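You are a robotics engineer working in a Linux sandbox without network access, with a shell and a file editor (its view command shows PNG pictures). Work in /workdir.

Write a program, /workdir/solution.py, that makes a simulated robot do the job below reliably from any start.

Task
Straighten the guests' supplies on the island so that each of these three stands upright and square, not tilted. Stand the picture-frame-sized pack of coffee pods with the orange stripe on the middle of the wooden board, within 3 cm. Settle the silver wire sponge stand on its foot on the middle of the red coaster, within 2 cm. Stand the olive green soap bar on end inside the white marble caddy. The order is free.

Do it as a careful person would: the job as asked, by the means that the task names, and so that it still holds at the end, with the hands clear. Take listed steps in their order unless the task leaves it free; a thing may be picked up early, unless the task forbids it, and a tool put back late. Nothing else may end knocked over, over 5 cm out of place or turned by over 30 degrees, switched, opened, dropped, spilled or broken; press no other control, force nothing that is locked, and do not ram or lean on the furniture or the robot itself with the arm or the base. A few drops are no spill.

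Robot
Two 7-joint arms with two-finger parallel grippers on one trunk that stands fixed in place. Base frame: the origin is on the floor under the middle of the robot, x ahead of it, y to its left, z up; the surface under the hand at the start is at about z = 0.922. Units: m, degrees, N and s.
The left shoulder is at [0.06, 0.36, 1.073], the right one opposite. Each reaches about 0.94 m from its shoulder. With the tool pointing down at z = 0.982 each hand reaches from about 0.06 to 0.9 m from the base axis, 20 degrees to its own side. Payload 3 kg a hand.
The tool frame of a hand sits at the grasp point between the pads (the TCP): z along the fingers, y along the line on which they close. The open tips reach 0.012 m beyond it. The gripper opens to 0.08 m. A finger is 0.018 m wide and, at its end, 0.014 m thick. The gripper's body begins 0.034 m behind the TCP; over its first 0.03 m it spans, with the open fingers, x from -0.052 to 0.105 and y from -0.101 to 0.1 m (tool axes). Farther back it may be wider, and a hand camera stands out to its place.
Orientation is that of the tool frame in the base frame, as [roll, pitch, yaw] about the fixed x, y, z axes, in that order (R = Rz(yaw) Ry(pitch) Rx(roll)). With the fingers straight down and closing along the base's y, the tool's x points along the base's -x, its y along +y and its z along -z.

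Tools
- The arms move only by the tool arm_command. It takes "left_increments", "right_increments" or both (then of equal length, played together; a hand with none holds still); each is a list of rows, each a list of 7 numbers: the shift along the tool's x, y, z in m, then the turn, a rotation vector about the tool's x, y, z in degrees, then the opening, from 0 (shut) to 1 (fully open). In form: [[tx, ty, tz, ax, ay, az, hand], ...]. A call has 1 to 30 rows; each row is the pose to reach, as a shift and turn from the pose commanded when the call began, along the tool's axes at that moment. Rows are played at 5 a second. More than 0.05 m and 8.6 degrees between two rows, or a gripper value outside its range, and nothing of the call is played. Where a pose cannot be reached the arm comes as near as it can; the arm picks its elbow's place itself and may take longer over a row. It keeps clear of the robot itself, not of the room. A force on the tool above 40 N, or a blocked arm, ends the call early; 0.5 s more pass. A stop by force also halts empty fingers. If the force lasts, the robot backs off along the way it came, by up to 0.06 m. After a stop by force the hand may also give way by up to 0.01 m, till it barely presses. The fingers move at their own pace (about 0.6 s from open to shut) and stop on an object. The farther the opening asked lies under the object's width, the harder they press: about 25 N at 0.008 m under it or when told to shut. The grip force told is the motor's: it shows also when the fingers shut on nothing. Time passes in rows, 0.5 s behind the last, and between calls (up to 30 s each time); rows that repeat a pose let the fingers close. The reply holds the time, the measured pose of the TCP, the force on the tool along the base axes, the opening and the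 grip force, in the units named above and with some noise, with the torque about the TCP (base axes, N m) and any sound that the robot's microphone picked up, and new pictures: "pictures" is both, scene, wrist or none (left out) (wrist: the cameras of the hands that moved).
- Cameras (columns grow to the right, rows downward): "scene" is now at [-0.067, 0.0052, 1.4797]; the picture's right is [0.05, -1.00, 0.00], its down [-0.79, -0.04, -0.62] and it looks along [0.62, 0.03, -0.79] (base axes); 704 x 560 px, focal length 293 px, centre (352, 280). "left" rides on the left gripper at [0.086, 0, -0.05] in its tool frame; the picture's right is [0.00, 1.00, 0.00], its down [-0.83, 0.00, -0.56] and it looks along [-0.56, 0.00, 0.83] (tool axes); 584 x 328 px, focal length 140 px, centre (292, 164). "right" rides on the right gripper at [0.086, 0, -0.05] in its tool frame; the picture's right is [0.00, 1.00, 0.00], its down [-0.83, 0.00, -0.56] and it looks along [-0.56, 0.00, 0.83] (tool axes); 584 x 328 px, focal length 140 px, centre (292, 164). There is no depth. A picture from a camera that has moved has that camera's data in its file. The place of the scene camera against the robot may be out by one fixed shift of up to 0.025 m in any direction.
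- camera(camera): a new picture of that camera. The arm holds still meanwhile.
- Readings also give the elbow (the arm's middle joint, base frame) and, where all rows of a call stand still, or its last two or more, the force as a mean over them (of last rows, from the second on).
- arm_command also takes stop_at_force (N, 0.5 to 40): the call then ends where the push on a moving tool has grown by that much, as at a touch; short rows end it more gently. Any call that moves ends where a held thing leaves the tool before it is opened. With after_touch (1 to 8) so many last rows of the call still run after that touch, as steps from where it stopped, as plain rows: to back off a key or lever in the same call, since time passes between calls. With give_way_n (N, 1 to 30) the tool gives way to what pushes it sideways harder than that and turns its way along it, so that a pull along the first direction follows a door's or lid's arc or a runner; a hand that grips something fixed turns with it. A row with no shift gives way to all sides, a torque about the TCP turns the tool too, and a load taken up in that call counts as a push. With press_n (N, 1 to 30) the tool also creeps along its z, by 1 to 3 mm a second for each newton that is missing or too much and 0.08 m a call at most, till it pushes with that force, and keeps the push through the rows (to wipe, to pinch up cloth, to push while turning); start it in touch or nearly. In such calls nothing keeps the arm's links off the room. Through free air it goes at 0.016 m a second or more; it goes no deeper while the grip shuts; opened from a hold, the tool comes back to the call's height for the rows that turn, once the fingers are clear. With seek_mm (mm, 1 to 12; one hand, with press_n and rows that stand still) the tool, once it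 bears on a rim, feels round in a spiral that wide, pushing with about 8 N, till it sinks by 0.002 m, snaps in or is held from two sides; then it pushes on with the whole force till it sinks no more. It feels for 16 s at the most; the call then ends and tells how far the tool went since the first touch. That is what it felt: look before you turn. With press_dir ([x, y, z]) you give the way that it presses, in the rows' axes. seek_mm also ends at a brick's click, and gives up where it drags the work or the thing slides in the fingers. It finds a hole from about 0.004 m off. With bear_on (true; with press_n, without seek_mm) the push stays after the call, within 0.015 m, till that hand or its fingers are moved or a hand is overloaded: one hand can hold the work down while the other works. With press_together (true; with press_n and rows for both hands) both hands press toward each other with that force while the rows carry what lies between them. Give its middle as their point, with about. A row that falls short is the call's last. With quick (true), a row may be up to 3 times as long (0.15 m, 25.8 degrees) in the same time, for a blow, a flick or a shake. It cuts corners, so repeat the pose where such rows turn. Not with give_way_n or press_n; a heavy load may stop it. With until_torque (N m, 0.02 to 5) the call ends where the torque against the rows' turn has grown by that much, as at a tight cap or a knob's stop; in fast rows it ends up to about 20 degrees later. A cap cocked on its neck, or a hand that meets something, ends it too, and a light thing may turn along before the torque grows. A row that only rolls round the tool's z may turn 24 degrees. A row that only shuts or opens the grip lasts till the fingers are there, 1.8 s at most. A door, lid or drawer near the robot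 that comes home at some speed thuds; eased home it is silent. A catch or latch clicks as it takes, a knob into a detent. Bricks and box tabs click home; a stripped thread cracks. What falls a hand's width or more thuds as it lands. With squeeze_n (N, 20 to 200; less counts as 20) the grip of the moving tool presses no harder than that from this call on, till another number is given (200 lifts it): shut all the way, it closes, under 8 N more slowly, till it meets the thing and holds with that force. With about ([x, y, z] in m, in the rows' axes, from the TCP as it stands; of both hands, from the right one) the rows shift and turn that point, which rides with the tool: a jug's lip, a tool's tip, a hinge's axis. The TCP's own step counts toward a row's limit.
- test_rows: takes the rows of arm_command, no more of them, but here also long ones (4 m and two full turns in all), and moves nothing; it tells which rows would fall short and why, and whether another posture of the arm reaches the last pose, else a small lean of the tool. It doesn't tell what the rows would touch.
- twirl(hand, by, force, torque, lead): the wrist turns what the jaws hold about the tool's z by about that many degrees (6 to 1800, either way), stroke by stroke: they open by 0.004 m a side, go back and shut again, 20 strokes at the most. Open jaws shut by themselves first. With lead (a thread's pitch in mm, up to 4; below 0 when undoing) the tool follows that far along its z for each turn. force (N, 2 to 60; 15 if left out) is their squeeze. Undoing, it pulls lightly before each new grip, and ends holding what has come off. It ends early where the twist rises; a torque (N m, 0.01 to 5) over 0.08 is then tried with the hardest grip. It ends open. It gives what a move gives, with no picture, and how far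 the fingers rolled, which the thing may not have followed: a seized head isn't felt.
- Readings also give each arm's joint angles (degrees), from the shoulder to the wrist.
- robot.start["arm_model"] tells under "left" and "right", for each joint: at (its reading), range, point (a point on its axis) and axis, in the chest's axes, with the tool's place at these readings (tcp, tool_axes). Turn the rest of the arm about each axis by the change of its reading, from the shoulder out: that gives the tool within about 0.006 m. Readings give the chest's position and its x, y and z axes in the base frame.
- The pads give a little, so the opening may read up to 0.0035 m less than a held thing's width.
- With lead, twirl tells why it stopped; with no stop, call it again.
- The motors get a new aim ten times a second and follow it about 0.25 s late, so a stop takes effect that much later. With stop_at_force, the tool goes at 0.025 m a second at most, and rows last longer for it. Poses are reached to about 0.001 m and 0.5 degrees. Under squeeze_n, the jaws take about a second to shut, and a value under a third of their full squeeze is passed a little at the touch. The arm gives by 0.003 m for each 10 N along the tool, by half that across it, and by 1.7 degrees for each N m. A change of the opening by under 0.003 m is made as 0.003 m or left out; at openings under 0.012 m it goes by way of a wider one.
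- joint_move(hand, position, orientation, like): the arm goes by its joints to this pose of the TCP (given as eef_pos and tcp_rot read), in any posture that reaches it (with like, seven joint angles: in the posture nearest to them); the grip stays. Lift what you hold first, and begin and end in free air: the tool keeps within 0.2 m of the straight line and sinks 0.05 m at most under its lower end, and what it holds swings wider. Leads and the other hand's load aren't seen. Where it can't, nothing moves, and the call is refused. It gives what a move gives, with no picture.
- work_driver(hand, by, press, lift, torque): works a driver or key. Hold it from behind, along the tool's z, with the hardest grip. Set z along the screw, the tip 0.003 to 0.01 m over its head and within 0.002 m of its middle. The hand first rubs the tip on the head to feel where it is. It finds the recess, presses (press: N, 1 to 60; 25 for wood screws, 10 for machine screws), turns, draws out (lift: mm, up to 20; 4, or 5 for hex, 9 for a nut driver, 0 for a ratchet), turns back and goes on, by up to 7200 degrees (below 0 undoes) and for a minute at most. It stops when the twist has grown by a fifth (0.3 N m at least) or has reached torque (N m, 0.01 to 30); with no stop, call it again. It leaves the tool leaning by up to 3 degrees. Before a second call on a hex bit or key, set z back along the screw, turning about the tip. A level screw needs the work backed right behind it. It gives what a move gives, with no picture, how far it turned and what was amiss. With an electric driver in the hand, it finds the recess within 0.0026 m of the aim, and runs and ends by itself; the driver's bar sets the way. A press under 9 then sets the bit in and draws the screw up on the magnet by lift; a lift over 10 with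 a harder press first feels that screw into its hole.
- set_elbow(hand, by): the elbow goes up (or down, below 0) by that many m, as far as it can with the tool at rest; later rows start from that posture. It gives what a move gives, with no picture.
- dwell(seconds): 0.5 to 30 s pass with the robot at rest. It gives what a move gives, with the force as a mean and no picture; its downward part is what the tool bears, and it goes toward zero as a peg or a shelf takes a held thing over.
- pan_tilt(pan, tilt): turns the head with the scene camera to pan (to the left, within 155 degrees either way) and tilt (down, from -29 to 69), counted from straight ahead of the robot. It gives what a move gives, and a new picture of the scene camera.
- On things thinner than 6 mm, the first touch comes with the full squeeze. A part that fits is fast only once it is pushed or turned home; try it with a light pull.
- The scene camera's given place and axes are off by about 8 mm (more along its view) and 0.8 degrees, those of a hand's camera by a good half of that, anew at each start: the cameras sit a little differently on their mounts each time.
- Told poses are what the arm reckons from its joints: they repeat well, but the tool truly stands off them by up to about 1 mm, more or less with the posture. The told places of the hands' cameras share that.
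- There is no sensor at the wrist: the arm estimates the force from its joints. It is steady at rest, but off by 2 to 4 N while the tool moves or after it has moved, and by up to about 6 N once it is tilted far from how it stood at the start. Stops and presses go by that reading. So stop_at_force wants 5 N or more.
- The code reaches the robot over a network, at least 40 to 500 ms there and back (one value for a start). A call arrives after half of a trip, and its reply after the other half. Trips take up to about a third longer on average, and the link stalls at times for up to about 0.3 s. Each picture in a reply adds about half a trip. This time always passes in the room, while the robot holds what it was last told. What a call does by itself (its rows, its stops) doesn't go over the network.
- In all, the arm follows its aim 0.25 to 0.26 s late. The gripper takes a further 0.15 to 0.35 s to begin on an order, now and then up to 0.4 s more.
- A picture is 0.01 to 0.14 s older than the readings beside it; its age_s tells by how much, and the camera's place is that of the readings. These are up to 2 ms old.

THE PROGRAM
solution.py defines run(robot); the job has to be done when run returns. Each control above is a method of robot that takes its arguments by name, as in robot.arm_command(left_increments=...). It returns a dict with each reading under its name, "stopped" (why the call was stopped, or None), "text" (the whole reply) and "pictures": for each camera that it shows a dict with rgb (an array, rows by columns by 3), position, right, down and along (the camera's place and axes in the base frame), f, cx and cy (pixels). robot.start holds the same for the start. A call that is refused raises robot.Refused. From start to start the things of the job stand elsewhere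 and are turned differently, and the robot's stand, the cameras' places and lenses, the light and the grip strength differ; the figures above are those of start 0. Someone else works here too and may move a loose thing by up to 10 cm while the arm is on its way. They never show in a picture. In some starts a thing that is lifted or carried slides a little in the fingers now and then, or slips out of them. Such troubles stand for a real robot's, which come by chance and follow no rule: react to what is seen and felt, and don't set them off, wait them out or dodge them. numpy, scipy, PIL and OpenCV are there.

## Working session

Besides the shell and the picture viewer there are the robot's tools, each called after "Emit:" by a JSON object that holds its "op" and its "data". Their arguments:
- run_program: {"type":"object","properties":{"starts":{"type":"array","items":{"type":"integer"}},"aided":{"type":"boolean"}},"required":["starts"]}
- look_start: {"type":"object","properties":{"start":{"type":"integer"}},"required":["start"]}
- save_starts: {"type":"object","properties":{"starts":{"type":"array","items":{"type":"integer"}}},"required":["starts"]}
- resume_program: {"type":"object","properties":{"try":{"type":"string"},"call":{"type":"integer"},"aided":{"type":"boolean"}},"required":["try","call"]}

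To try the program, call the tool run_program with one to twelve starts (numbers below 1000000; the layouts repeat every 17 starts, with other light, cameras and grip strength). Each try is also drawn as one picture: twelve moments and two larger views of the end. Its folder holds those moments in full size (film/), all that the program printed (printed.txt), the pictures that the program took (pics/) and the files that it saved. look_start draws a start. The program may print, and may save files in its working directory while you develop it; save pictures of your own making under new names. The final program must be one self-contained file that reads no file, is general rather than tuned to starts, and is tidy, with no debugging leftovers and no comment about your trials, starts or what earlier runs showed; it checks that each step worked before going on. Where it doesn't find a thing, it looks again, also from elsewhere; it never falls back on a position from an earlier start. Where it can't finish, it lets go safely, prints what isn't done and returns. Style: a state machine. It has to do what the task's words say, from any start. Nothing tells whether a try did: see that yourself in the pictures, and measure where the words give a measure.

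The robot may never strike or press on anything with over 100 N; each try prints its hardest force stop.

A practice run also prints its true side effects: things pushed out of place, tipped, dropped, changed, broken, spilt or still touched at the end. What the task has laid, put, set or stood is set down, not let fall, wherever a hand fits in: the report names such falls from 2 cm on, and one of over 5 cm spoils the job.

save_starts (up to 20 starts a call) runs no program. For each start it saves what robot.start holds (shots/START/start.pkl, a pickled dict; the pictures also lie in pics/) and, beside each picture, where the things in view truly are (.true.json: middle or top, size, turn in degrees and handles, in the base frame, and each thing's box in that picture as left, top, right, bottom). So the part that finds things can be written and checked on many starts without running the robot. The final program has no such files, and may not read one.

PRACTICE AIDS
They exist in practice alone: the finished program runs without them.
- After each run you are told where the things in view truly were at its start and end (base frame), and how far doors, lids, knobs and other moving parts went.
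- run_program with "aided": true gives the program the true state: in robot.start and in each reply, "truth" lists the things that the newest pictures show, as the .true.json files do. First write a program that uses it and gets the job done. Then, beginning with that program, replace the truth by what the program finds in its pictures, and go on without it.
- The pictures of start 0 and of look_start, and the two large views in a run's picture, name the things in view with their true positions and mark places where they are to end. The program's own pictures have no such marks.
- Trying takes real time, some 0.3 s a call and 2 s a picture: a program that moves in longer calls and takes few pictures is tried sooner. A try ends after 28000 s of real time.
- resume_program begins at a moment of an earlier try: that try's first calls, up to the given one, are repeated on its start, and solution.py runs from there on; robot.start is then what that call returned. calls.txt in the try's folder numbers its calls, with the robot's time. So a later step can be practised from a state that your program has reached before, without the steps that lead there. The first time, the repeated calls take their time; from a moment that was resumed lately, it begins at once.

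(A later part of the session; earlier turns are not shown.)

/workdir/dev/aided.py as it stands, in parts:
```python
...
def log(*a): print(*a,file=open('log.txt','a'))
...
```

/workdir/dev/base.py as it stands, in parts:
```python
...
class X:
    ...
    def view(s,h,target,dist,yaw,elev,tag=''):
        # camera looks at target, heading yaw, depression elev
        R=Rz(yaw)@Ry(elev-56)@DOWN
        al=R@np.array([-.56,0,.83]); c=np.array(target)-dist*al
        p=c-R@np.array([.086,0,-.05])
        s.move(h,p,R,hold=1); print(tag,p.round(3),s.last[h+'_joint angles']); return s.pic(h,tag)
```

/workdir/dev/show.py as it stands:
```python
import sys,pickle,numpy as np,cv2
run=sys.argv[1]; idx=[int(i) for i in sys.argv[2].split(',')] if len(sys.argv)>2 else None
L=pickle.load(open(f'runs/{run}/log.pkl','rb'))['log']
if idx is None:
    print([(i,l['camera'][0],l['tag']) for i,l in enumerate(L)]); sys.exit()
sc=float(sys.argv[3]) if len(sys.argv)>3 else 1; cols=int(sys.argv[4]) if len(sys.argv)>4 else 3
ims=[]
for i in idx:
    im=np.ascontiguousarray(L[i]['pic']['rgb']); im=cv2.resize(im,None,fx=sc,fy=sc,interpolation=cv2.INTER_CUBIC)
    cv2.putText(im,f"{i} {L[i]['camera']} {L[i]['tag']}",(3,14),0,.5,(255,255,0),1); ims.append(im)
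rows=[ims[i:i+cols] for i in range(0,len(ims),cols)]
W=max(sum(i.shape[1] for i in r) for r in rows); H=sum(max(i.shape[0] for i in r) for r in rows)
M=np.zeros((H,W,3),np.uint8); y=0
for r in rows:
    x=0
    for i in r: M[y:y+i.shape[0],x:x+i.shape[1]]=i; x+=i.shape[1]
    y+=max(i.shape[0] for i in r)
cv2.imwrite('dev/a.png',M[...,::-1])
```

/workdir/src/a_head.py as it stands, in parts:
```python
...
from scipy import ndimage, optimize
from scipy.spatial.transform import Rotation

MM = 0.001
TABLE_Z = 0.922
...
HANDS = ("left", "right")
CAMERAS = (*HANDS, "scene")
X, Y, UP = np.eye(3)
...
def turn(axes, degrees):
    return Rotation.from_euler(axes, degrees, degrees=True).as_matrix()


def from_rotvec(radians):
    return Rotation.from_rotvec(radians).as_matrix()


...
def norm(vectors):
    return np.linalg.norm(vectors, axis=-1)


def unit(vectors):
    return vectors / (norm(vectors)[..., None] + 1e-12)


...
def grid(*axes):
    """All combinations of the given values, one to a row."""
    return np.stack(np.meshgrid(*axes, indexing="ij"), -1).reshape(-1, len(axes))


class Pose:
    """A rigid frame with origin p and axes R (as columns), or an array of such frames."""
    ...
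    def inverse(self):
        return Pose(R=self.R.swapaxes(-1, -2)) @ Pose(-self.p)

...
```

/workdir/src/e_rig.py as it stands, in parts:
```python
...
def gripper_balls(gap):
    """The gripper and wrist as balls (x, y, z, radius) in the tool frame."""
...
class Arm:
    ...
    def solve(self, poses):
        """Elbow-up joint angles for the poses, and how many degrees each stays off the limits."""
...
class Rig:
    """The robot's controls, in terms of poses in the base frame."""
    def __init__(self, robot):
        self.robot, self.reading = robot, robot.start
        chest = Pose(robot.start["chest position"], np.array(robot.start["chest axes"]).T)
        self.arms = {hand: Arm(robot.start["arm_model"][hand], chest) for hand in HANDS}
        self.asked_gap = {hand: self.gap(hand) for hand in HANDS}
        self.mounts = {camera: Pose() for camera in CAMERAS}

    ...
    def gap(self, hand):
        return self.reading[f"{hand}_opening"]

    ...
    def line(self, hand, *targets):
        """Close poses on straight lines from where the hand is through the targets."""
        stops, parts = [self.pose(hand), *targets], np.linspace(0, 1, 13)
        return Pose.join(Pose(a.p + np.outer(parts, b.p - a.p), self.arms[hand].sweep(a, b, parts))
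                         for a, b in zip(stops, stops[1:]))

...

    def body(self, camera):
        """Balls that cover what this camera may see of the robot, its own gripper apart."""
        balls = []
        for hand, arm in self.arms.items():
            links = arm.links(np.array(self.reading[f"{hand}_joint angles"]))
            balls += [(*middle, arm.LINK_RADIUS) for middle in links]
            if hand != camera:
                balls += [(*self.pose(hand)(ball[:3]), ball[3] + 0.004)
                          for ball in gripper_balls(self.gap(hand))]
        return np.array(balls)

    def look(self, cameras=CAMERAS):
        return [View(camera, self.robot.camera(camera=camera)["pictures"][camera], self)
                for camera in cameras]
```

View /workdir/dev/a.png

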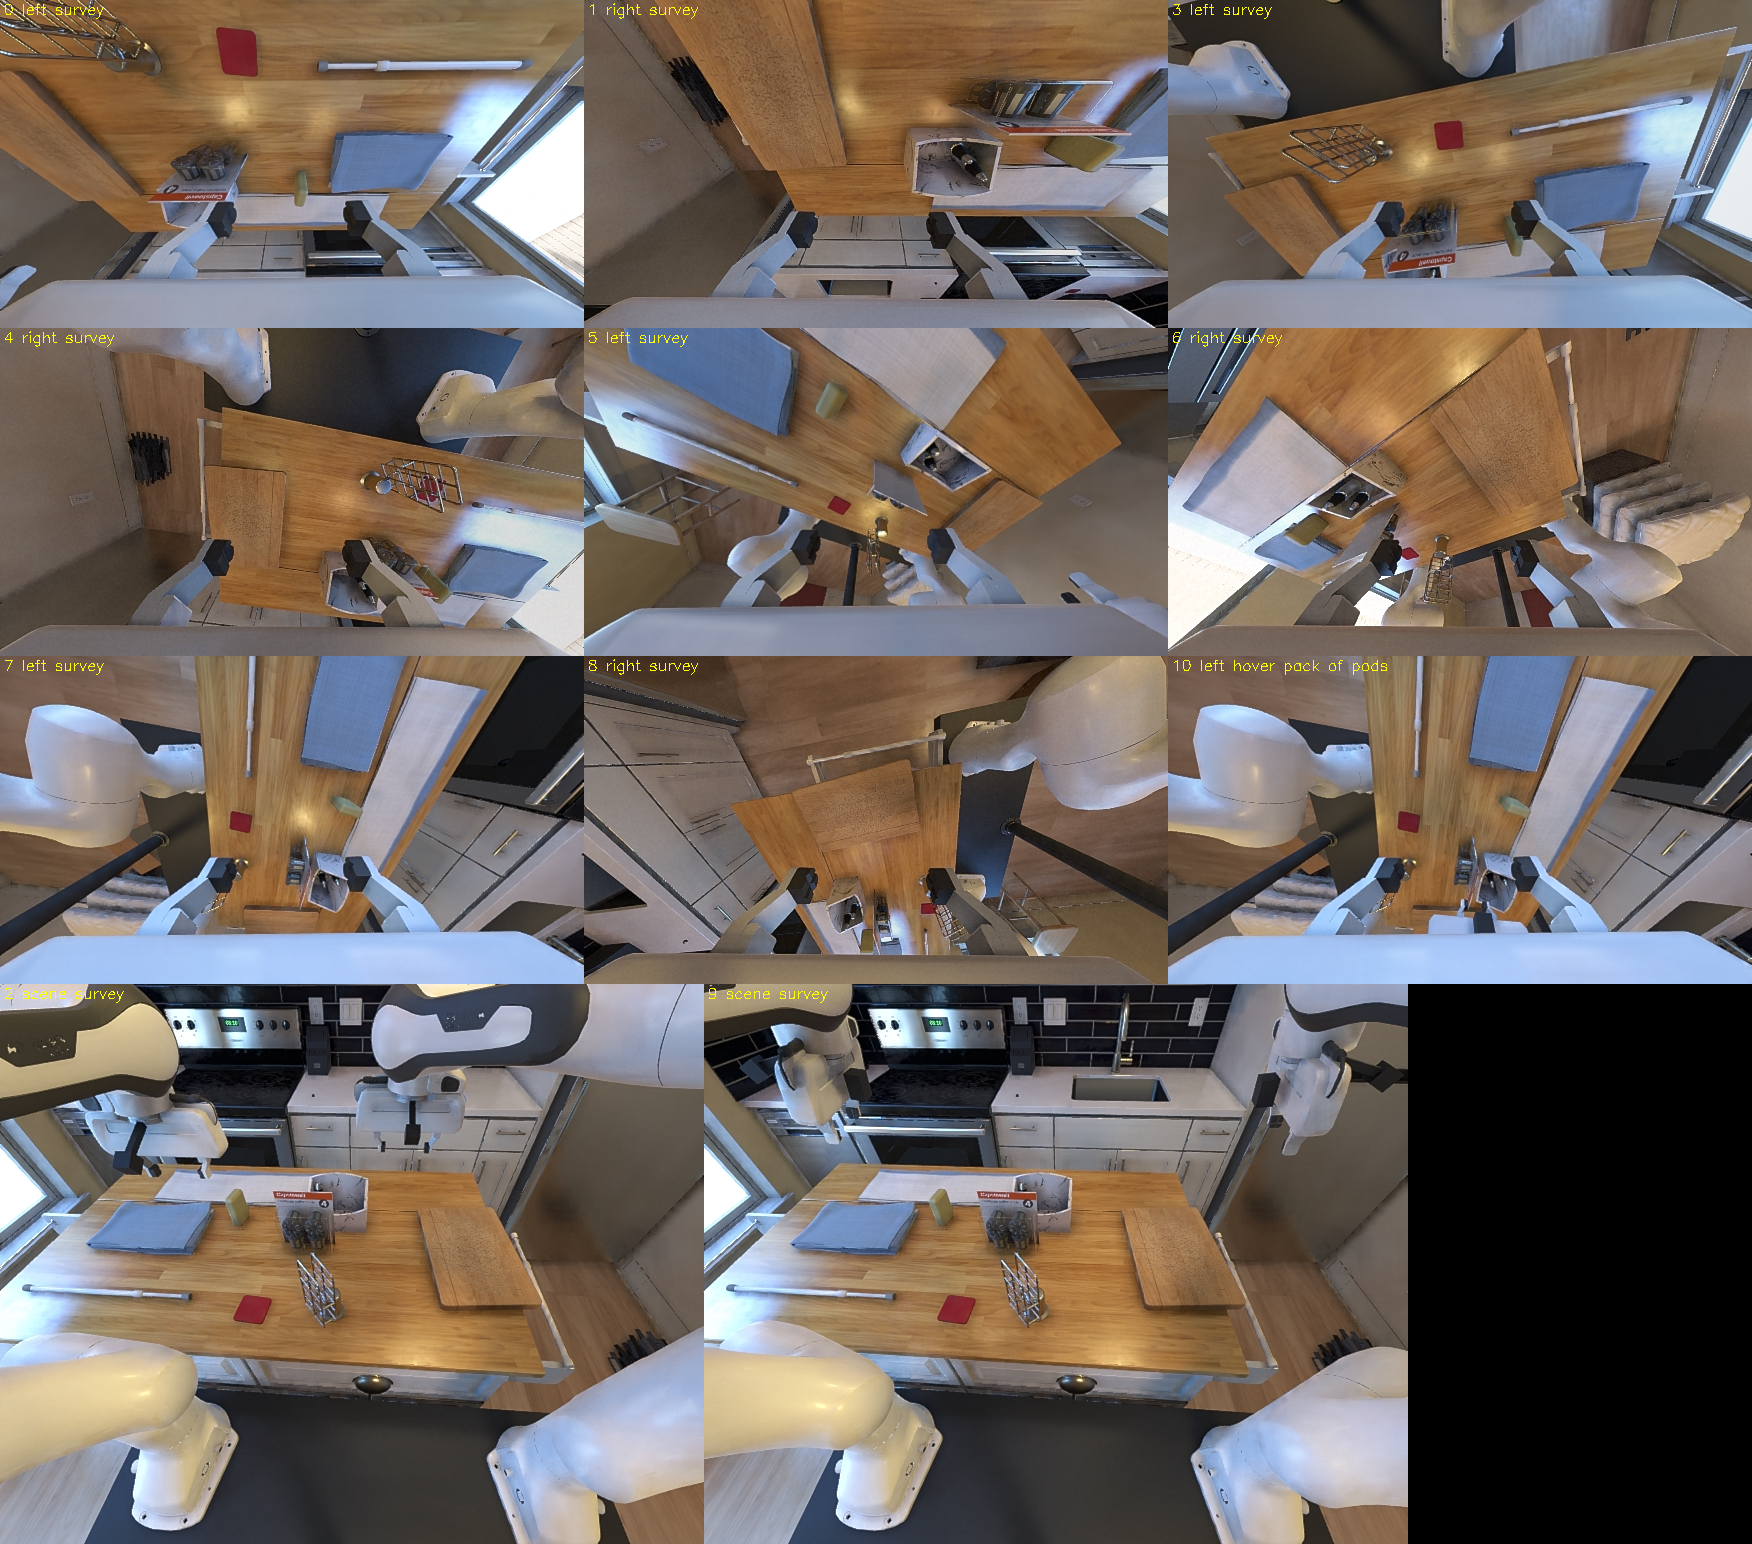

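```bash
cd /workdir && python dev/show.py 005_start20 11,14,17,26,29,32,40,43,46,25,28,31,18,54 1 3; cat runs/005_start20/log.txt | cut -c1-250 | head -30
```

```text
True
True
True
[('pack of pods', 'right', np.float64(0.02), 0), ('soap bar', 'left', np.float64(4.55), 0), ('sponge stand', 'right', np.float64(0.22), 0)]
travel True
down True
ik [[ 50.  24.   0.  87.  -0.  70. -40.]] [46.6, 23.9, 3.9, 86.5, -1.7, 69.7, -39.2]
gap 0.0024 19.7 [[0.5, 0.16, -0.0], [0.5, 0.12, 0.03], [0.5, 0.07, 0.03], [0.5, 0.02, 0.03], [0.5, -0.04, 0.03], [0.5, -0.09, 0.05], [0.5, -0.14, 0.05], [0.5, -0.19, 0.05], [0.51, -0.24, 0.05]]
carry True None 0.0024 [ 0.0071 -0.4149  0.0449]
{'name': 'pack of refillable pods', 'centre': [0.481, -0.258, 1.049], 'size': [0.138, 0.052, 0.164], 'yaw': -85.0, 'tilt': 0, 'foot_top_z': [0.967, 1.131]}
in hand [-0.0001  0.0005 -0.0001]
lower False stopped in row 13 (right hand): the force on the tool changed by as much as was asked; the commanded pose now lies on the row's line, as far along as the tool got [ 0.0005 -0.0003 -0.0001]
after {'name': 'pack of refillable pods', 'centre': [0.482, -0.258, 1.026], 'size': [0.138, 0.052, 0.164], 'yaw': -85.0, 'tilt': 0, 'foot_top_z': [0.944, 1.108]} [ 0.481 -0.258  0.944]
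[('soap bar', 'left', np.float64(4.55), 0), ('sponge stand', 'right', np.float64(0.22), 0)]
travel True
down True
ik [[ 67. -10.   0. 128.  -0.  62.  28.]] [27.5, -12.2, 37.3, 127.6, 8.0, 62.5, 21.1]
gap 0.032 32.0 [[0.26, 0.09, -0.0], [0.26, 0.11, 0.03], [0.26, 0.13, 0.03], [0.26, 0.16, 0.03], [0.26, 0.18, 0.03], [0.27, 0.21, 0.03], [0.27, 0.23, 0.03], [0.27, 0.25, 0.03], [0.27, 0.28, 0.03]]
carry True None 0.032 [0.01925971 0.18931422 0.0305    ]
{'name': 'wire sponge stand', 'centre': [0.272, 0.259, 1.044], 'size': [0.079, 0.077, 0.185], 'yaw': -5.0, 'tilt': 0, 'foot_top_z': [0.952, 1.137]}
in hand [0.0014 0.0004 0.0005]
lower False stopped in row 13 (right hand): the force on the tool changed by as much as was asked; the commanded pose now lies on the row's line, as far along as the tool got [-0.0001  0.      0.    ]
after {'name': 'wire sponge stand', 'centre': [0.271, 0.26, 1.019], 'size': [0.079, 0.077, 0.185], 'yaw': -5.0, 'tilt': 0, 'foot_top_z': [0.927, 1.112]} [0.272 0.26  0.927]
[('soap bar', 'left', np.float64(4.55), 0)]
travel True
down True
ik [[ -1.   0.  -0. 129.   0.  51. -10.]] [91.2, -12.4, -90.8, 128.3, -15.8, 52.8, 1.2]
gap 0.0279 31.9 [[0.58, 0.37, -0.0], [0.58, 0.34, 0.03], [0.58, 0.3, 0.03], [0.59, 0.27, 0.05], [0.59, 0.23, 0.11], [0.59, 0.19, 0.14], [0.59, 0.15, 0.14], [0.59, 0.11, 0.14], [0.6, 0.07, 0.14]]
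carry True None 0.0279 [ 0.0145 -0.3089  0.145 ]
{'name': 'olive soap bar', 'centre': [0.595, 0.063, 1.113], 'size': [0.062, 0.028, 0.092], 'yaw': -180.0, 'tilt': 0, 'foot_top_z': [1.067, 1.159]}
```

View /workdir/dev/a.png

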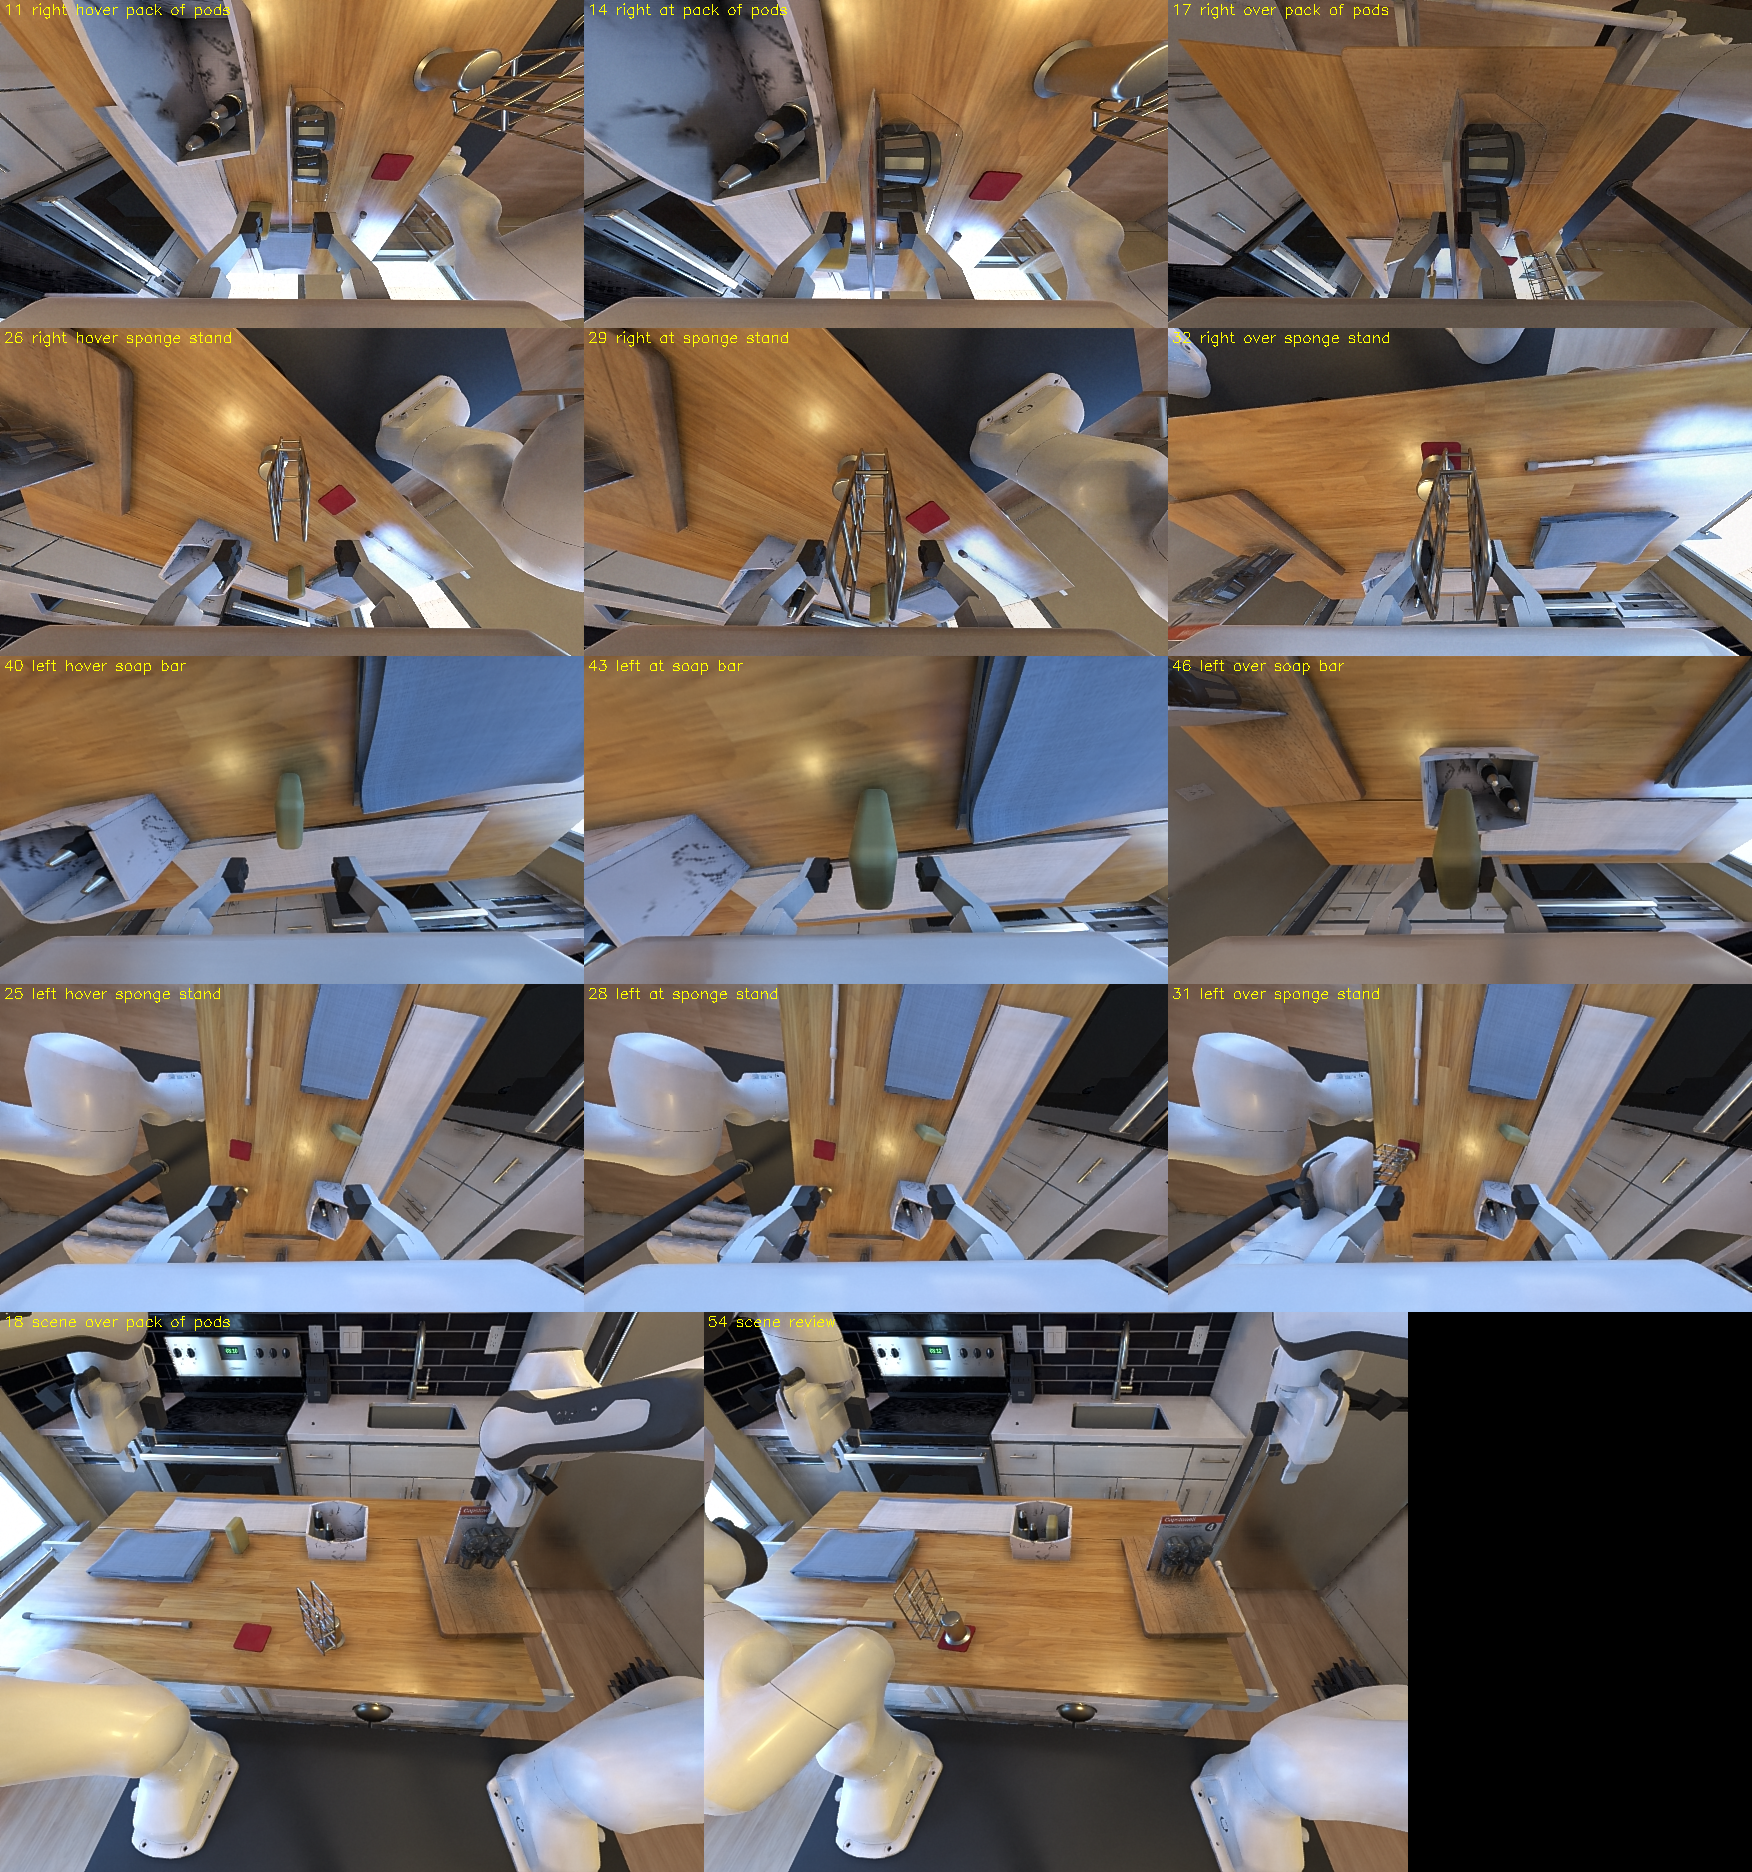

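```bash
cd /workdir && sed -i 's/^from scipy.spatial.transform import Rotation/from scipy.spatial import ConvexHull\nfrom scipy.spatial.transform import Rotation/' src/a_head.py && cat > src/b_things.py <<'E'


# ------------------------------------------------------------------------------ the things
#
# A thing's frame lies under its middle when it stands upright.  What it looks like is a table of
# marks, each a short piece of edge or a spot of colour: its point, its direction, two planes, its
# colour (-1 for an edge), and its weight for an eye in front of just one plane and of both.

COLOURS = ("grey", "dark", "red", "orange", "olive", "wood", "not wood")
ALL_ROUND = (0, 0, 0, 1)
MARK_STEP = 12.0


def mark(point, direction=X, planes=(ALL_ROUND,) * 2, colour=None, weights=(0, 1)):
    return [*point, *direction, *planes[0], *planes[1], COLOURS.index(colour) if colour else -1, *weights]


def wire(path, step=MARK_STEP, **look):
    """Marks along a line."""
    path = np.array(path, float)
    along = np.r_[0, np.cumsum(norm(np.diff(path, axis=0)))]
    cuts = np.linspace(0, along[-1], round(along[-1] / step) + 1)
    ends = np.column_stack([np.interp(cuts, along, column) for column in path.T])
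    return [mark((a + b) / 2, unit(b - a), **look) for a, b in zip(ends, ends[1:])]


def paint(triangle, plane, colour, step=MARK_STEP):
    """Spots of colour spread evenly over a triangle."""
    sides = triangle[1:] - triangle[0]
    count = round(norm(np.cross(*sides)) / (2 * step) ** 2)
    parts = np.outer(np.arange(count) + 0.4, (0.7549, 0.5698)) % 1
    parts = np.where(parts.sum(1, keepdims=True) > 1, 1 - parts, parts)
    return [mark(point, planes=(plane, plane), colour=colour) for point in triangle[0] + parts @ sides]


def solid(points, colour=None, stands_out=False, step=MARK_STEP):
    """Marks of a convex body; if it stands out, its colour is not expected just around it."""
    hull, marks = ConvexHull(points), []
    for face, (corners, plane) in enumerate(zip(hull.points[hull.simplices], hull.equations)):
        if colour:
            marks += paint(corners, plane, colour, step)
        for corner, neighbour in enumerate(hull.neighbors[face]):
            ends, beside = np.delete(corners, corner, 0), hull.equations[neighbour]
            flatness = plane[:3] @ beside[:3]
            if neighbour > face and flatness < 0.999:
                marks += wire(ends, step, planes=(plane, beside), weights=(1, 0.5 * (flatness < 0.5)))
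                if stands_out:
                    marks += wire(ends + 7 * unit(plane[:3] + beside[:3]), step, planes=(plane, beside),
                                  colour=colour, weights=(-0.5, 0))
    return marks


def block(x0, x1, y0, y1, z0, z1):
    return grid([x0, x1], [y0, y1], [z0, z1]).astype(float)


def ring(middle, radius, across=Y):
    angles = np.linspace(0, 2 * np.pi, 13)
    return middle + radius * (np.outer(np.cos(angles), X) + np.outer(np.sin(angles), across))


def slab(x, y, height, corner):
    return np.r_[block(-x, x, corner - y, y - corner, 0, height), block(corner - x, x - corner, -y, y, 0, height)]


def pack_marks():
    front, not_behind = ((0, -1, 0, 10),) * 2, ((0, -1, 0, 30),) * 2
    marks = solid(block(-69, 69, 23.5, 26, 0, 164))
    marks += wire([(-69, 23.5, 143.5), (69, 23.5, 143.5)], planes=front)
    for z, colour in ((157, "orange"), (149, "orange"), (127, "grey")):
        marks += wire([(-66, 23.5, z), (66, 23.5, z)], 6, planes=front, colour=colour)
    for x, z in grid([-28, 28], [35, 90]):
        marks += wire(ring((x, -16, z), 24, UP), planes=not_behind, weights=(0, 0.5))
        marks += wire(ring((x, 0, z), 14, UP), 8, planes=not_behind, colour="dark")
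    return marks


def stand_marks():
    wires = [[(x, 8.5, z), (x, 36.5, z)] for x, z in [*grid([-38, 34], [85, 118]), *grid([-33, -2, 29], [51])]]
    for y in (8.5, 36.5):
        wires += [[(x, y, 54), (x, y, 178)] for x in (-38, -2, 34)]
        wires += [[(-35, y, z), (31, y, z)] for z in (80, 107, 133.5, 160, 183)]
    marks = solid(np.r_[ring((12.5, -12, 6), 18.5), ring((12.5, -12, 62), 18.5)], "not wood", step=10)
    marks += solid(np.r_[ring((12.5, -12, 1), 26), ring((12.5, -12, 6), 25)], step=10)
    for path in wires:
        marks += wire(path) + wire(path, 24, colour="not wood")
    return marks


def soap_marks():
    points = np.r_[slab(31, 14, 85, 3.5) + 3.5 * UP, block(-27.5, 27.5, -10.5, 10.5, 0, 92)]
    return solid(points, "olive", stands_out=True, step=10)


def caddy_marks():
    across = np.linspace(-1, 1, 9)
    rim = np.array([*[(77 * x, -45, 58 + 22 * x * x) for x in across],
                    *[(-77 * x, 45, 126 - 15 * x * x) for x in across], (-77, -45, 80)])
    feet = np.array([(-80, -48, 0), (80, -48, 0), (80, 48, 0), (-80, 48, 0)], float)
    tops = feet + np.outer([80, 80, 111, 111], UP)
    walls = [(0, -1, 0, -48), (1, 0, 0, -80), (0, 1, 0, -48), (-1, 0, 0, -80)]
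    marks = wire(rim)
    for k, wall in enumerate(walls):
        lower = 20 * UP * (k == 0)
        marks += wire([feet[k], feet[k - 3]], planes=(wall, wall))
        marks += wire([feet[k], tops[k]], planes=(wall, walls[k - 1]), weights=(1, 0.5))
        marks += paint(np.array([feet[k], feet[k - 3], tops[k] - lower]), wall, "grey")
        marks += paint(np.array([tops[k - 3] - lower, tops[k] - lower, feet[k - 3]]), wall, "grey")
    return marks


def boxes_mm(*spans):
    return np.array([block(*span)[[0, -1]] for span in spans]) * MM


@dataclass(eq=False)
class Thing:
    name: str
    marks: list
    boxes: np.ndarray            # cover it, for collision checks
    period: float = 360          # it looks the same when turned by this much
    holds: tuple = ()
    base: tuple = (0, 0, 0)

    def __post_init__(self):
        self.marks = np.random.default_rng(0).permutation(np.array(self.marks, np.float32))
        self.marks[:, [0, 1, 2, 9, 13]] *= MM

    @cached_property
    def corners(self):
        return np.concatenate([grid(*box.T) for box in self.boxes])

    @cached_property
    def middle(self):
        return (self.corners.min(0) + self.corners.max(0)) / 2

    @cached_property
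    def skin(self):
        """Points all over the thing, for collision checks."""
        return np.concatenate([grid(*[np.linspace(a, b, int((b - a) / 0.035) + 2) for a, b in box.T])
                               for box in self.boxes])


PACK = Thing("pack of pods", pack_marks(), boxes_mm((-69, 69, 23.5, 26, 0, 164), (-66, 66, -26, 24, 0, 119)),
             holds=(((0, 24.8, 143), 0, 2.5),))
STAND = Thing("sponge stand", stand_marks(), boxes_mm((-39.5, 35.5, 6.5, 38.5, 49, 185), (-6, 32, -31, 7, 0, 62), (-13, 39, -38, 14, 0, 5)),
              holds=(((0, 22.5, 161), 0, 32),), base=(0.009, -0.008, 0))
SOAP = Thing("soap bar", soap_marks(), boxes_mm((-31, 31, -14, 14, 0, 92)), 180, holds=(((0, 0, 82), 0, 28),))
BOARD = Thing("wooden board", solid(slab(170, 110, 22, 8)), boxes_mm((-170, 170, -110, 110, 0, 22)), 180)
COASTER = Thing("coaster", solid(slab(34, 34, 5, 5), "red", stands_out=True, step=8), boxes_mm((-34, 34, -34, 34, 0, 5)), 90)
CADDY = Thing("caddy", caddy_marks(), boxes_mm((-80, 80, -48, -42, 0, 66), (-80, -50, -48, -42, 0, 80), (50, 80, -48, -42, 0, 80), (-80, 80, 42, 48, 0, 125),
    (-80, -74, -48, -15, 0, 90), (-80, -74, -15, 12, 0, 99), (-80, -74, 12, 48, 0, 111),
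    (74, 80, -48, -15, 0, 90), (74, 80, -15, 12, 0, 99), (74, 80, 12, 48, 0, 111),
    (-36, -6, -32, -2, 0, 60), (-30, -12, -26, -8, 0, 99), (-62, -42, 4, 24, 0, 115)))
THINGS = (COASTER, SOAP, PACK, CADDY, BOARD, STAND)
TASKS = {PACK: (BOARD, (0, 0, 0.022)), SOAP: (CADDY, (0.028, 0, 0.007)), STAND: (COASTER, (0, 0, 0.005))}
E
cat > src/c_view.py <<'E'


# ------------------------------------------------------------------------------ pictures

DIRECTIONS = 8                   # of edges, told apart in a picture
LEVELS = 5                       # of ever coarser copies of its evidence
CELL = 0.002
TOP = np.stack(np.meshgrid(np.arange(0.1, 0.95, CELL), np.arange(-0.5, 0.7, CELL), TABLE_Z,
                           indexing="ij"), -1)[:, :, 0]


def blur(image, sigma):
    return cv2.GaussianBlur(image, (0, 0), sigma)


class View:
    """One picture with the pose of its camera and of the robot."""

    def __init__(self, camera, picture, rig):
        self.camera, self.mounts, self.body = camera, rig.mounts, rig.body(camera)
        self.rgb = np.ascontiguousarray(picture["rgb"])
        self.height, self.width = self.rgb.shape[:2]
        self.lens = np.array([[picture["f"], 0, picture["cx"] - 0.5],
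                              [0, picture["f"], picture["cy"] - 0.5], [0, 0, 1]])
        axes = np.column_stack([picture["right"], picture["down"], picture["along"]])
        self.told = Pose(picture["position"], Rotation.from_matrix(axes).as_matrix())

    @property
    def pose(self):
        return self.told @ self.mounts[self.camera]

    def project(self, points):
        """Pixels and depths of points."""
        seen = self.pose.inverse()(points) @ self.lens.T
        return (seen[..., :2] / np.maximum(seen[..., 2:], MM)).astype(np.float32), seen[..., 2]

    def on_top(self, pixels):
        """Where the rays through the pixels meet the island's top."""
        pose = self.pose
        rays = np.column_stack([pixels, np.ones(len(pixels))]) @ (pose.R @ np.linalg.inv(self.lens)).T
        return pose.p + rays * (TABLE_Z - pose.p[2]) / rays[:, 2:]

    def cover(self, balls=()):
        """How deep the camera sees at each pixel, past the robot and the given balls."""
        depths = np.full((self.height, self.width), 9, np.float32)
        balls = np.array([*self.body, *balls])
        pixels, depth = self.project(balls[:, :3])
        for k in np.argsort(-depth):
            if depth[k] > 1.2 * balls[k, 3]:
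                radius = round(self.lens[0, 0] * balls[k, 3] / depth[k])
                cv2.circle(depths, np.rint(pixels[k]).astype(int).tolist(), radius, depth[k] + 0.005, -1)
        if self.camera in HANDS:
            depths[round(0.86 * self.height):] = 0          # the gripper's own body
        return depths

    @cached_property
    def wood(self):
        """The pixels that have the colour of the wooden top."""
        hue, saturation, _ = cv2.split(cv2.cvtColor(blur(self.rgb, 0.8), cv2.COLOR_RGB2HSV))
        return (hue > 7) & (hue < 24) & (saturation > 80)

    def from_above(self):
        """The grain of the island's top as seen from straight above, where it shows, and where it is wood."""
        pixels, depth = self.project(TOP)
        grey = np.log(cv2.remap(self.rgb.mean(-1, dtype=np.float32), pixels, None, cv2.INTER_CUBIC).clip(0) + 10)
        shows = (depth > 0) & (cv2.remap(self.cover(), pixels, None, cv2.INTER_NEAREST) > depth)
        wood = cv2.remap(self.wood.astype(np.uint8), pixels, None, cv2.INTER_NEAREST) > 0
        return blur(grey, 1.2) - blur(grey, 4), shows, shows & wood


def match_grain(first, second, shared, reach, half=14):
    """Patches of one top view found again in another: both places, and the weight of each direction."""
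    shared = ndimage.minimum_filter(shared, 2 * half + 7)
    span, found = half + reach, []
    for row, column in grid(*[np.arange(span, size - span, half + 4) for size in shared.shape]):
        if not shared[row, column]:
            continue
        fit = cv2.matchTemplate(second[row - span:row + span + 1, column - span:column + span + 1],
                                first[row - half:row + half + 1, column - half:column + half + 1],
                                cv2.TM_CCOEFF_NORMED)
        i, j = np.unravel_index(fit.argmax(), fit.shape)
        if fit[i, j] < 0.6 or not (0 < i < 2 * reach and 0 < j < 2 * reach):
            continue
        peak = fit[i - 1:i + 2, j - 1:j + 2].astype(float)
        slope = np.array([peak[2, 1] - peak[0, 1], peak[1, 2] - peak[1, 0]]) / 2
        mixed = (peak[0, 2] + peak[2, 0] - peak[0, 0] - peak[2, 2]) / 4
        sharpness = np.array([[-np.diff(peak[:, 1], 2)[0], mixed], [mixed, -np.diff(peak[1], 2)[0]]])
        if np.linalg.eigvalsh(sharpness)[0] > 1e-3:
            shift = np.clip(np.linalg.solve(sharpness, slope), -1, 1) + (i - reach, j - reach)
            found.append((TOP[row, column], TOP[row, column] + (*shift * CELL, 0),
                          np.linalg.cholesky(sharpness / (1.05 - fit[i, j])).T))
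    return [np.array(part) for part in zip(*found)]


def calibrate(views, mounts):
    """Correct the cameras' mounts so that all views agree on the grain of the top."""
    leeway = np.repeat([(0.004, 0.008), (0.004, 0.008), (0.015, 0.014)], 3)

    def misfits(errors, pairs):
        for camera, error in zip(CAMERAS, errors.reshape(-1, 6)):
            mounts[camera] = Pose(error[:3], from_rotvec(error[3:]))
        gaps = [weights @ (a.on_top(in_a) - b.on_top(in_b))[:, :2, None] / CELL
                for a, b, in_a, in_b, weights in pairs]
        return np.concatenate([0.5 * errors / leeway, *map(np.ravel, gaps)])

    errors = np.zeros_like(leeway)
    for reach in (22, 6, 4):
        pairs = []
        tops = [(view, *view.from_above()) for view in views]
        for (a, grain_a, _, wood_a), (b, grain_b, _, wood_b) in itertools.combinations(tops, 2):
            if norm(a.told.p - b.told.p) > 0.02:
                if found := match_grain(grain_a, grain_b, wood_a & wood_b, reach):
                    pairs.append((a, b, a.project(found[0])[0], b.project(found[1])[0], found[2]))
        for outlier in (reach / 4, 0.5):
            errors = optimize.least_squares(misfits, errors, args=(pairs,), loss="cauchy", f_scale=outlier,
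                                            x_scale=leeway, ftol=1e-4).x
        misfits(errors, [])
E
python - <<'E'
import re
s=open('/workdir/src/e_rig.py').read()
old=s[s.index('    def body(self'):s.index('    def look(self')]
new='''    def body(self, camera):
        """Balls that cover what this camera may see of the robot."""
        balls = []
        for hand, arm in self.arms.items():
            links = arm.links(np.array(self.reading[f"{hand}_joint angles"]))
            gripper = gripper_balls(self.gap(hand))
            if hand == camera:
                links, gripper = links[:4], gripper[gripper[:, 2] > -0.04]
            balls += [(*middle, arm.LINK_RADIUS) for middle in links]
            balls += list(np.column_stack([self.pose(hand)(gripper[:, :3]), gripper[:, 3] + 0.003]))
        return balls

'''
open('/workdir/src/e_rig.py','w').write(s.replace(old,new))
E
cat > dev/h.py <<'E'
import pickle,glob,os,sys,time
for f in sorted(glob.glob('/workdir/src/[a-f]_*.py')): exec(compile(open(f).read(),f,'exec'))
np.set_printoptions(suppress=True,linewidth=200)
class FakeRobot: pass
def tpose(t): return Pose([*t['centre'][:2],t['foot_top_z'][0]],turn('z',t['yaw']))
def load(run,recal=False):
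    D=pickle.load(open(f'/workdir/runs/{run}/log.pkl','rb')); r=FakeRobot(); r.start=D['start']; rig=Rig(r); V=[]
    for l in D['log']:
        rig.reading=l['reading']; v=View(l['camera'],l['pic'],rig); v.tag=l['tag']; v.group=l['group']; v.reading=l['reading']
        v.raw={t:l['truth'][t.name] for t in THINGS if t.name in l.get('truth',{})}
        v.truth={t:tpose(x) for t,x in v.raw.items() if x['tilt']<3}; V.append(v)
    f=f'/workdir/runs/{run}/mounts.pkl'
    if 'mounts' in D and not recal: rig.mounts.update({k:Pose(*m) for k,m in D['mounts'].items()})
    elif os.path.exists(f) and not recal: rig.mounts.update({k:Pose(*m) for k,m in pickle.load(open(f,'rb')).items()})
    else:
        t=time.time(); calibrate([v for v in V if v.tag=='survey'],rig.mounts); pickle.dump({k:(m.p,m.R) for k,m in rig.mounts.items()},open(f,'wb'))
        print(run,round(time.time()-t,1),[np.r_[m.p*1e3,Rotation.from_matrix(m.R).as_rotvec(degrees=True)].round(1).tolist() for m in rig.mounts.values()])
    return V,rig
RUNS=sorted(os.path.basename(d) for d in glob.glob('/workdir/runs/005_*'))
def visible(t,pose,v):
    e=np.r_[pose.inverse()(v.pose.p),1]; m=t.marks; a,b=m[:,6:10]@e>0,m[:,10:14]@e>0
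    return np.where(a&b,m[:,16],np.where(a^b,m[:,15],0))
def crop(v,t,pose,size=300,others=(),draw=True):
    w=visible(t,pose,v); m=t.marks[(w!=0)&(t.marks[:,14]<0)]
    px,d=v.project(pose(t.corners)); lo,hi=px.min(0),px.max(0); c=(lo+hi)/2; s=size/min(max((hi-lo).max()*1.25,30),400)
    A=np.array([[s,0,size/2-s*c[0]],[0,s,size/2-s*c[1]]],float); im=cv2.warpAffine(v.rgb,A,(size,size),flags=cv2.INTER_CUBIC)
    for P,col in [(pose,(0,255,0)),*[(o,(255,0,255)) for o in others]][:9*draw]:
        m=t.marks[(visible(t,P,v)!=0)&(t.marks[:,14]<0)]
        a=v.project(P(m[:,:3]-.002*m[:,3:6]))[0]*s+A[:,2]; b=v.project(P(m[:,:3]+.002*m[:,3:6]))[0]*s+A[:,2]
        for p,q in zip(a,b):
            if abs(np.r_[p,q]).max()<3000: cv2.line(im,tuple(np.rint(p).astype(int).tolist()),tuple(np.rint(q).astype(int).tolist()),col,1)
    return im
def sheet(ims,cols,f='/workdir/dev/a.png'):
    ims=list(ims); ims+=[np.zeros_like(ims[0])]*(-len(ims)%cols)
    cv2.imwrite(f,np.vstack([np.hstack(ims[i:i+cols]) for i in range(0,len(ims),cols)])[...,::-1])
E
cat > dev/t2.py <<'E'
exec(open('/workdir/dev/h.py').read())
print({t.name:len(t.marks) for t in THINGS})
for r in RUNS: V,rig=load(r)
V,rig=load('005_start24')
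sheet([crop(V[i],t,V[i].truth[t]) for t in THINGS for i in (0,1,4,5,6,9)],6)
E
python dev/t2.py
```

```text
{'coaster': 220, 'soap bar': 348, 'pack of pods': 274, 'caddy': 275, 'wooden board': 200, 'sponge stand': 369}
005_start17 5.1 [[4.4, -2.1, -0.8, 0.0, 0.1, -0.2], [-2.3, -0.5, -2.8, 0.2, 0.2, 0.2], [-3.3, 9.3, -3.3, -0.3, -0.1, -0.1]]
005_start18 5.8 [[-1.4, -13.2, 15.6, -0.0, 0.0, -0.3], [1.7, -14.5, 4.6, -0.4, 0.3, -0.0], [8.3, 10.5, 3.9, 0.5, -0.3, 1.2]]
005_start19 5.5 [[-3.0, -1.4, -0.4, 0.0, -0.2, 0.1], [0.9, -2.8, -2.3, -0.3, -0.3, -0.4], [4.1, 7.5, 10.5, -0.6, 0.3, -0.2]]
005_start20 5.9 [[2.3, 4.7, -2.5, -0.3, 0.2, 0.4], [5.7, -2.4, 0.1, 0.1, -0.4, -0.2], [6.6, 12.5, -8.4, 0.1, -0.6, 0.2]]
005_start21 4.5 [[3.7, 2.7, 6.2, -0.1, -0.1, -0.7], [6.6, -1.3, -0.5, -0.1, -0.2, -0.2], [4.4, 8.0, 18.9, -0.5, 0.1, 0.2]]
005_start24 5.0 [[-1.3, -2.6, -6.0, -0.0, 0.0, -0.1], [1.4, 2.4, -6.3, -0.1, 0.0, -0.6], [0.5, 13.4, 2.8, -0.8, -0.4, -0.9]]
005_start26 4.8 [[2.3, 2.3, 0.2, 0.0, -0.0, 0.5], [5.5, 1.4, -1.0, -0.2, 0.0, 0.2], [-1.9, 6.6, 3.5, -0.1, 0.5, -0.5]]
005_start27 4.3 [[-0.6, -5.4, -1.4, -0.6, -0.1, -0.4], [2.3, 1.1, 1.8, 0.3, 0.0, -0.1], [0.9, 10.4, 16.0, 1.1, -1.7, -0.0]]
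005_start28 4.6 [[-2.5, -0.3, 2.6, 0.2, 0.5, 0.1], [2.3, 0.0, -3.2, 0.4, -0.3, 0.0], [-7.0, 4.2, 17.7, 0.5, 0.9, 0.0]]
005_start29 4.1 [[1.4, -0.4, -2.2, 0.0, 0.4, 0.2], [-1.2, -3.2, -0.8, -0.4, 0.2, 0.2], [8.5, 8.9, 6.9, 0.1, -0.6, 0.5]]
005_start31 5.4 [[-4.0, -4.5, 4.4, 0.1, -0.3, 0.1], [9.7, -1.5, 2.5, -0.3, -0.4, -0.3], [-1.5, 14.0, 12.0, 0.9, 0.6, 0.6]]
005_start33 4.1 [[1.4, 4.7, 5.5, -0.0, -0.1, 0.4], [-1.8, 0.7, 9.9, 0.6, 0.1, 0.3], [-11.0, 9.7, -1.6, -0.8, 0.2, -0.8]]
```

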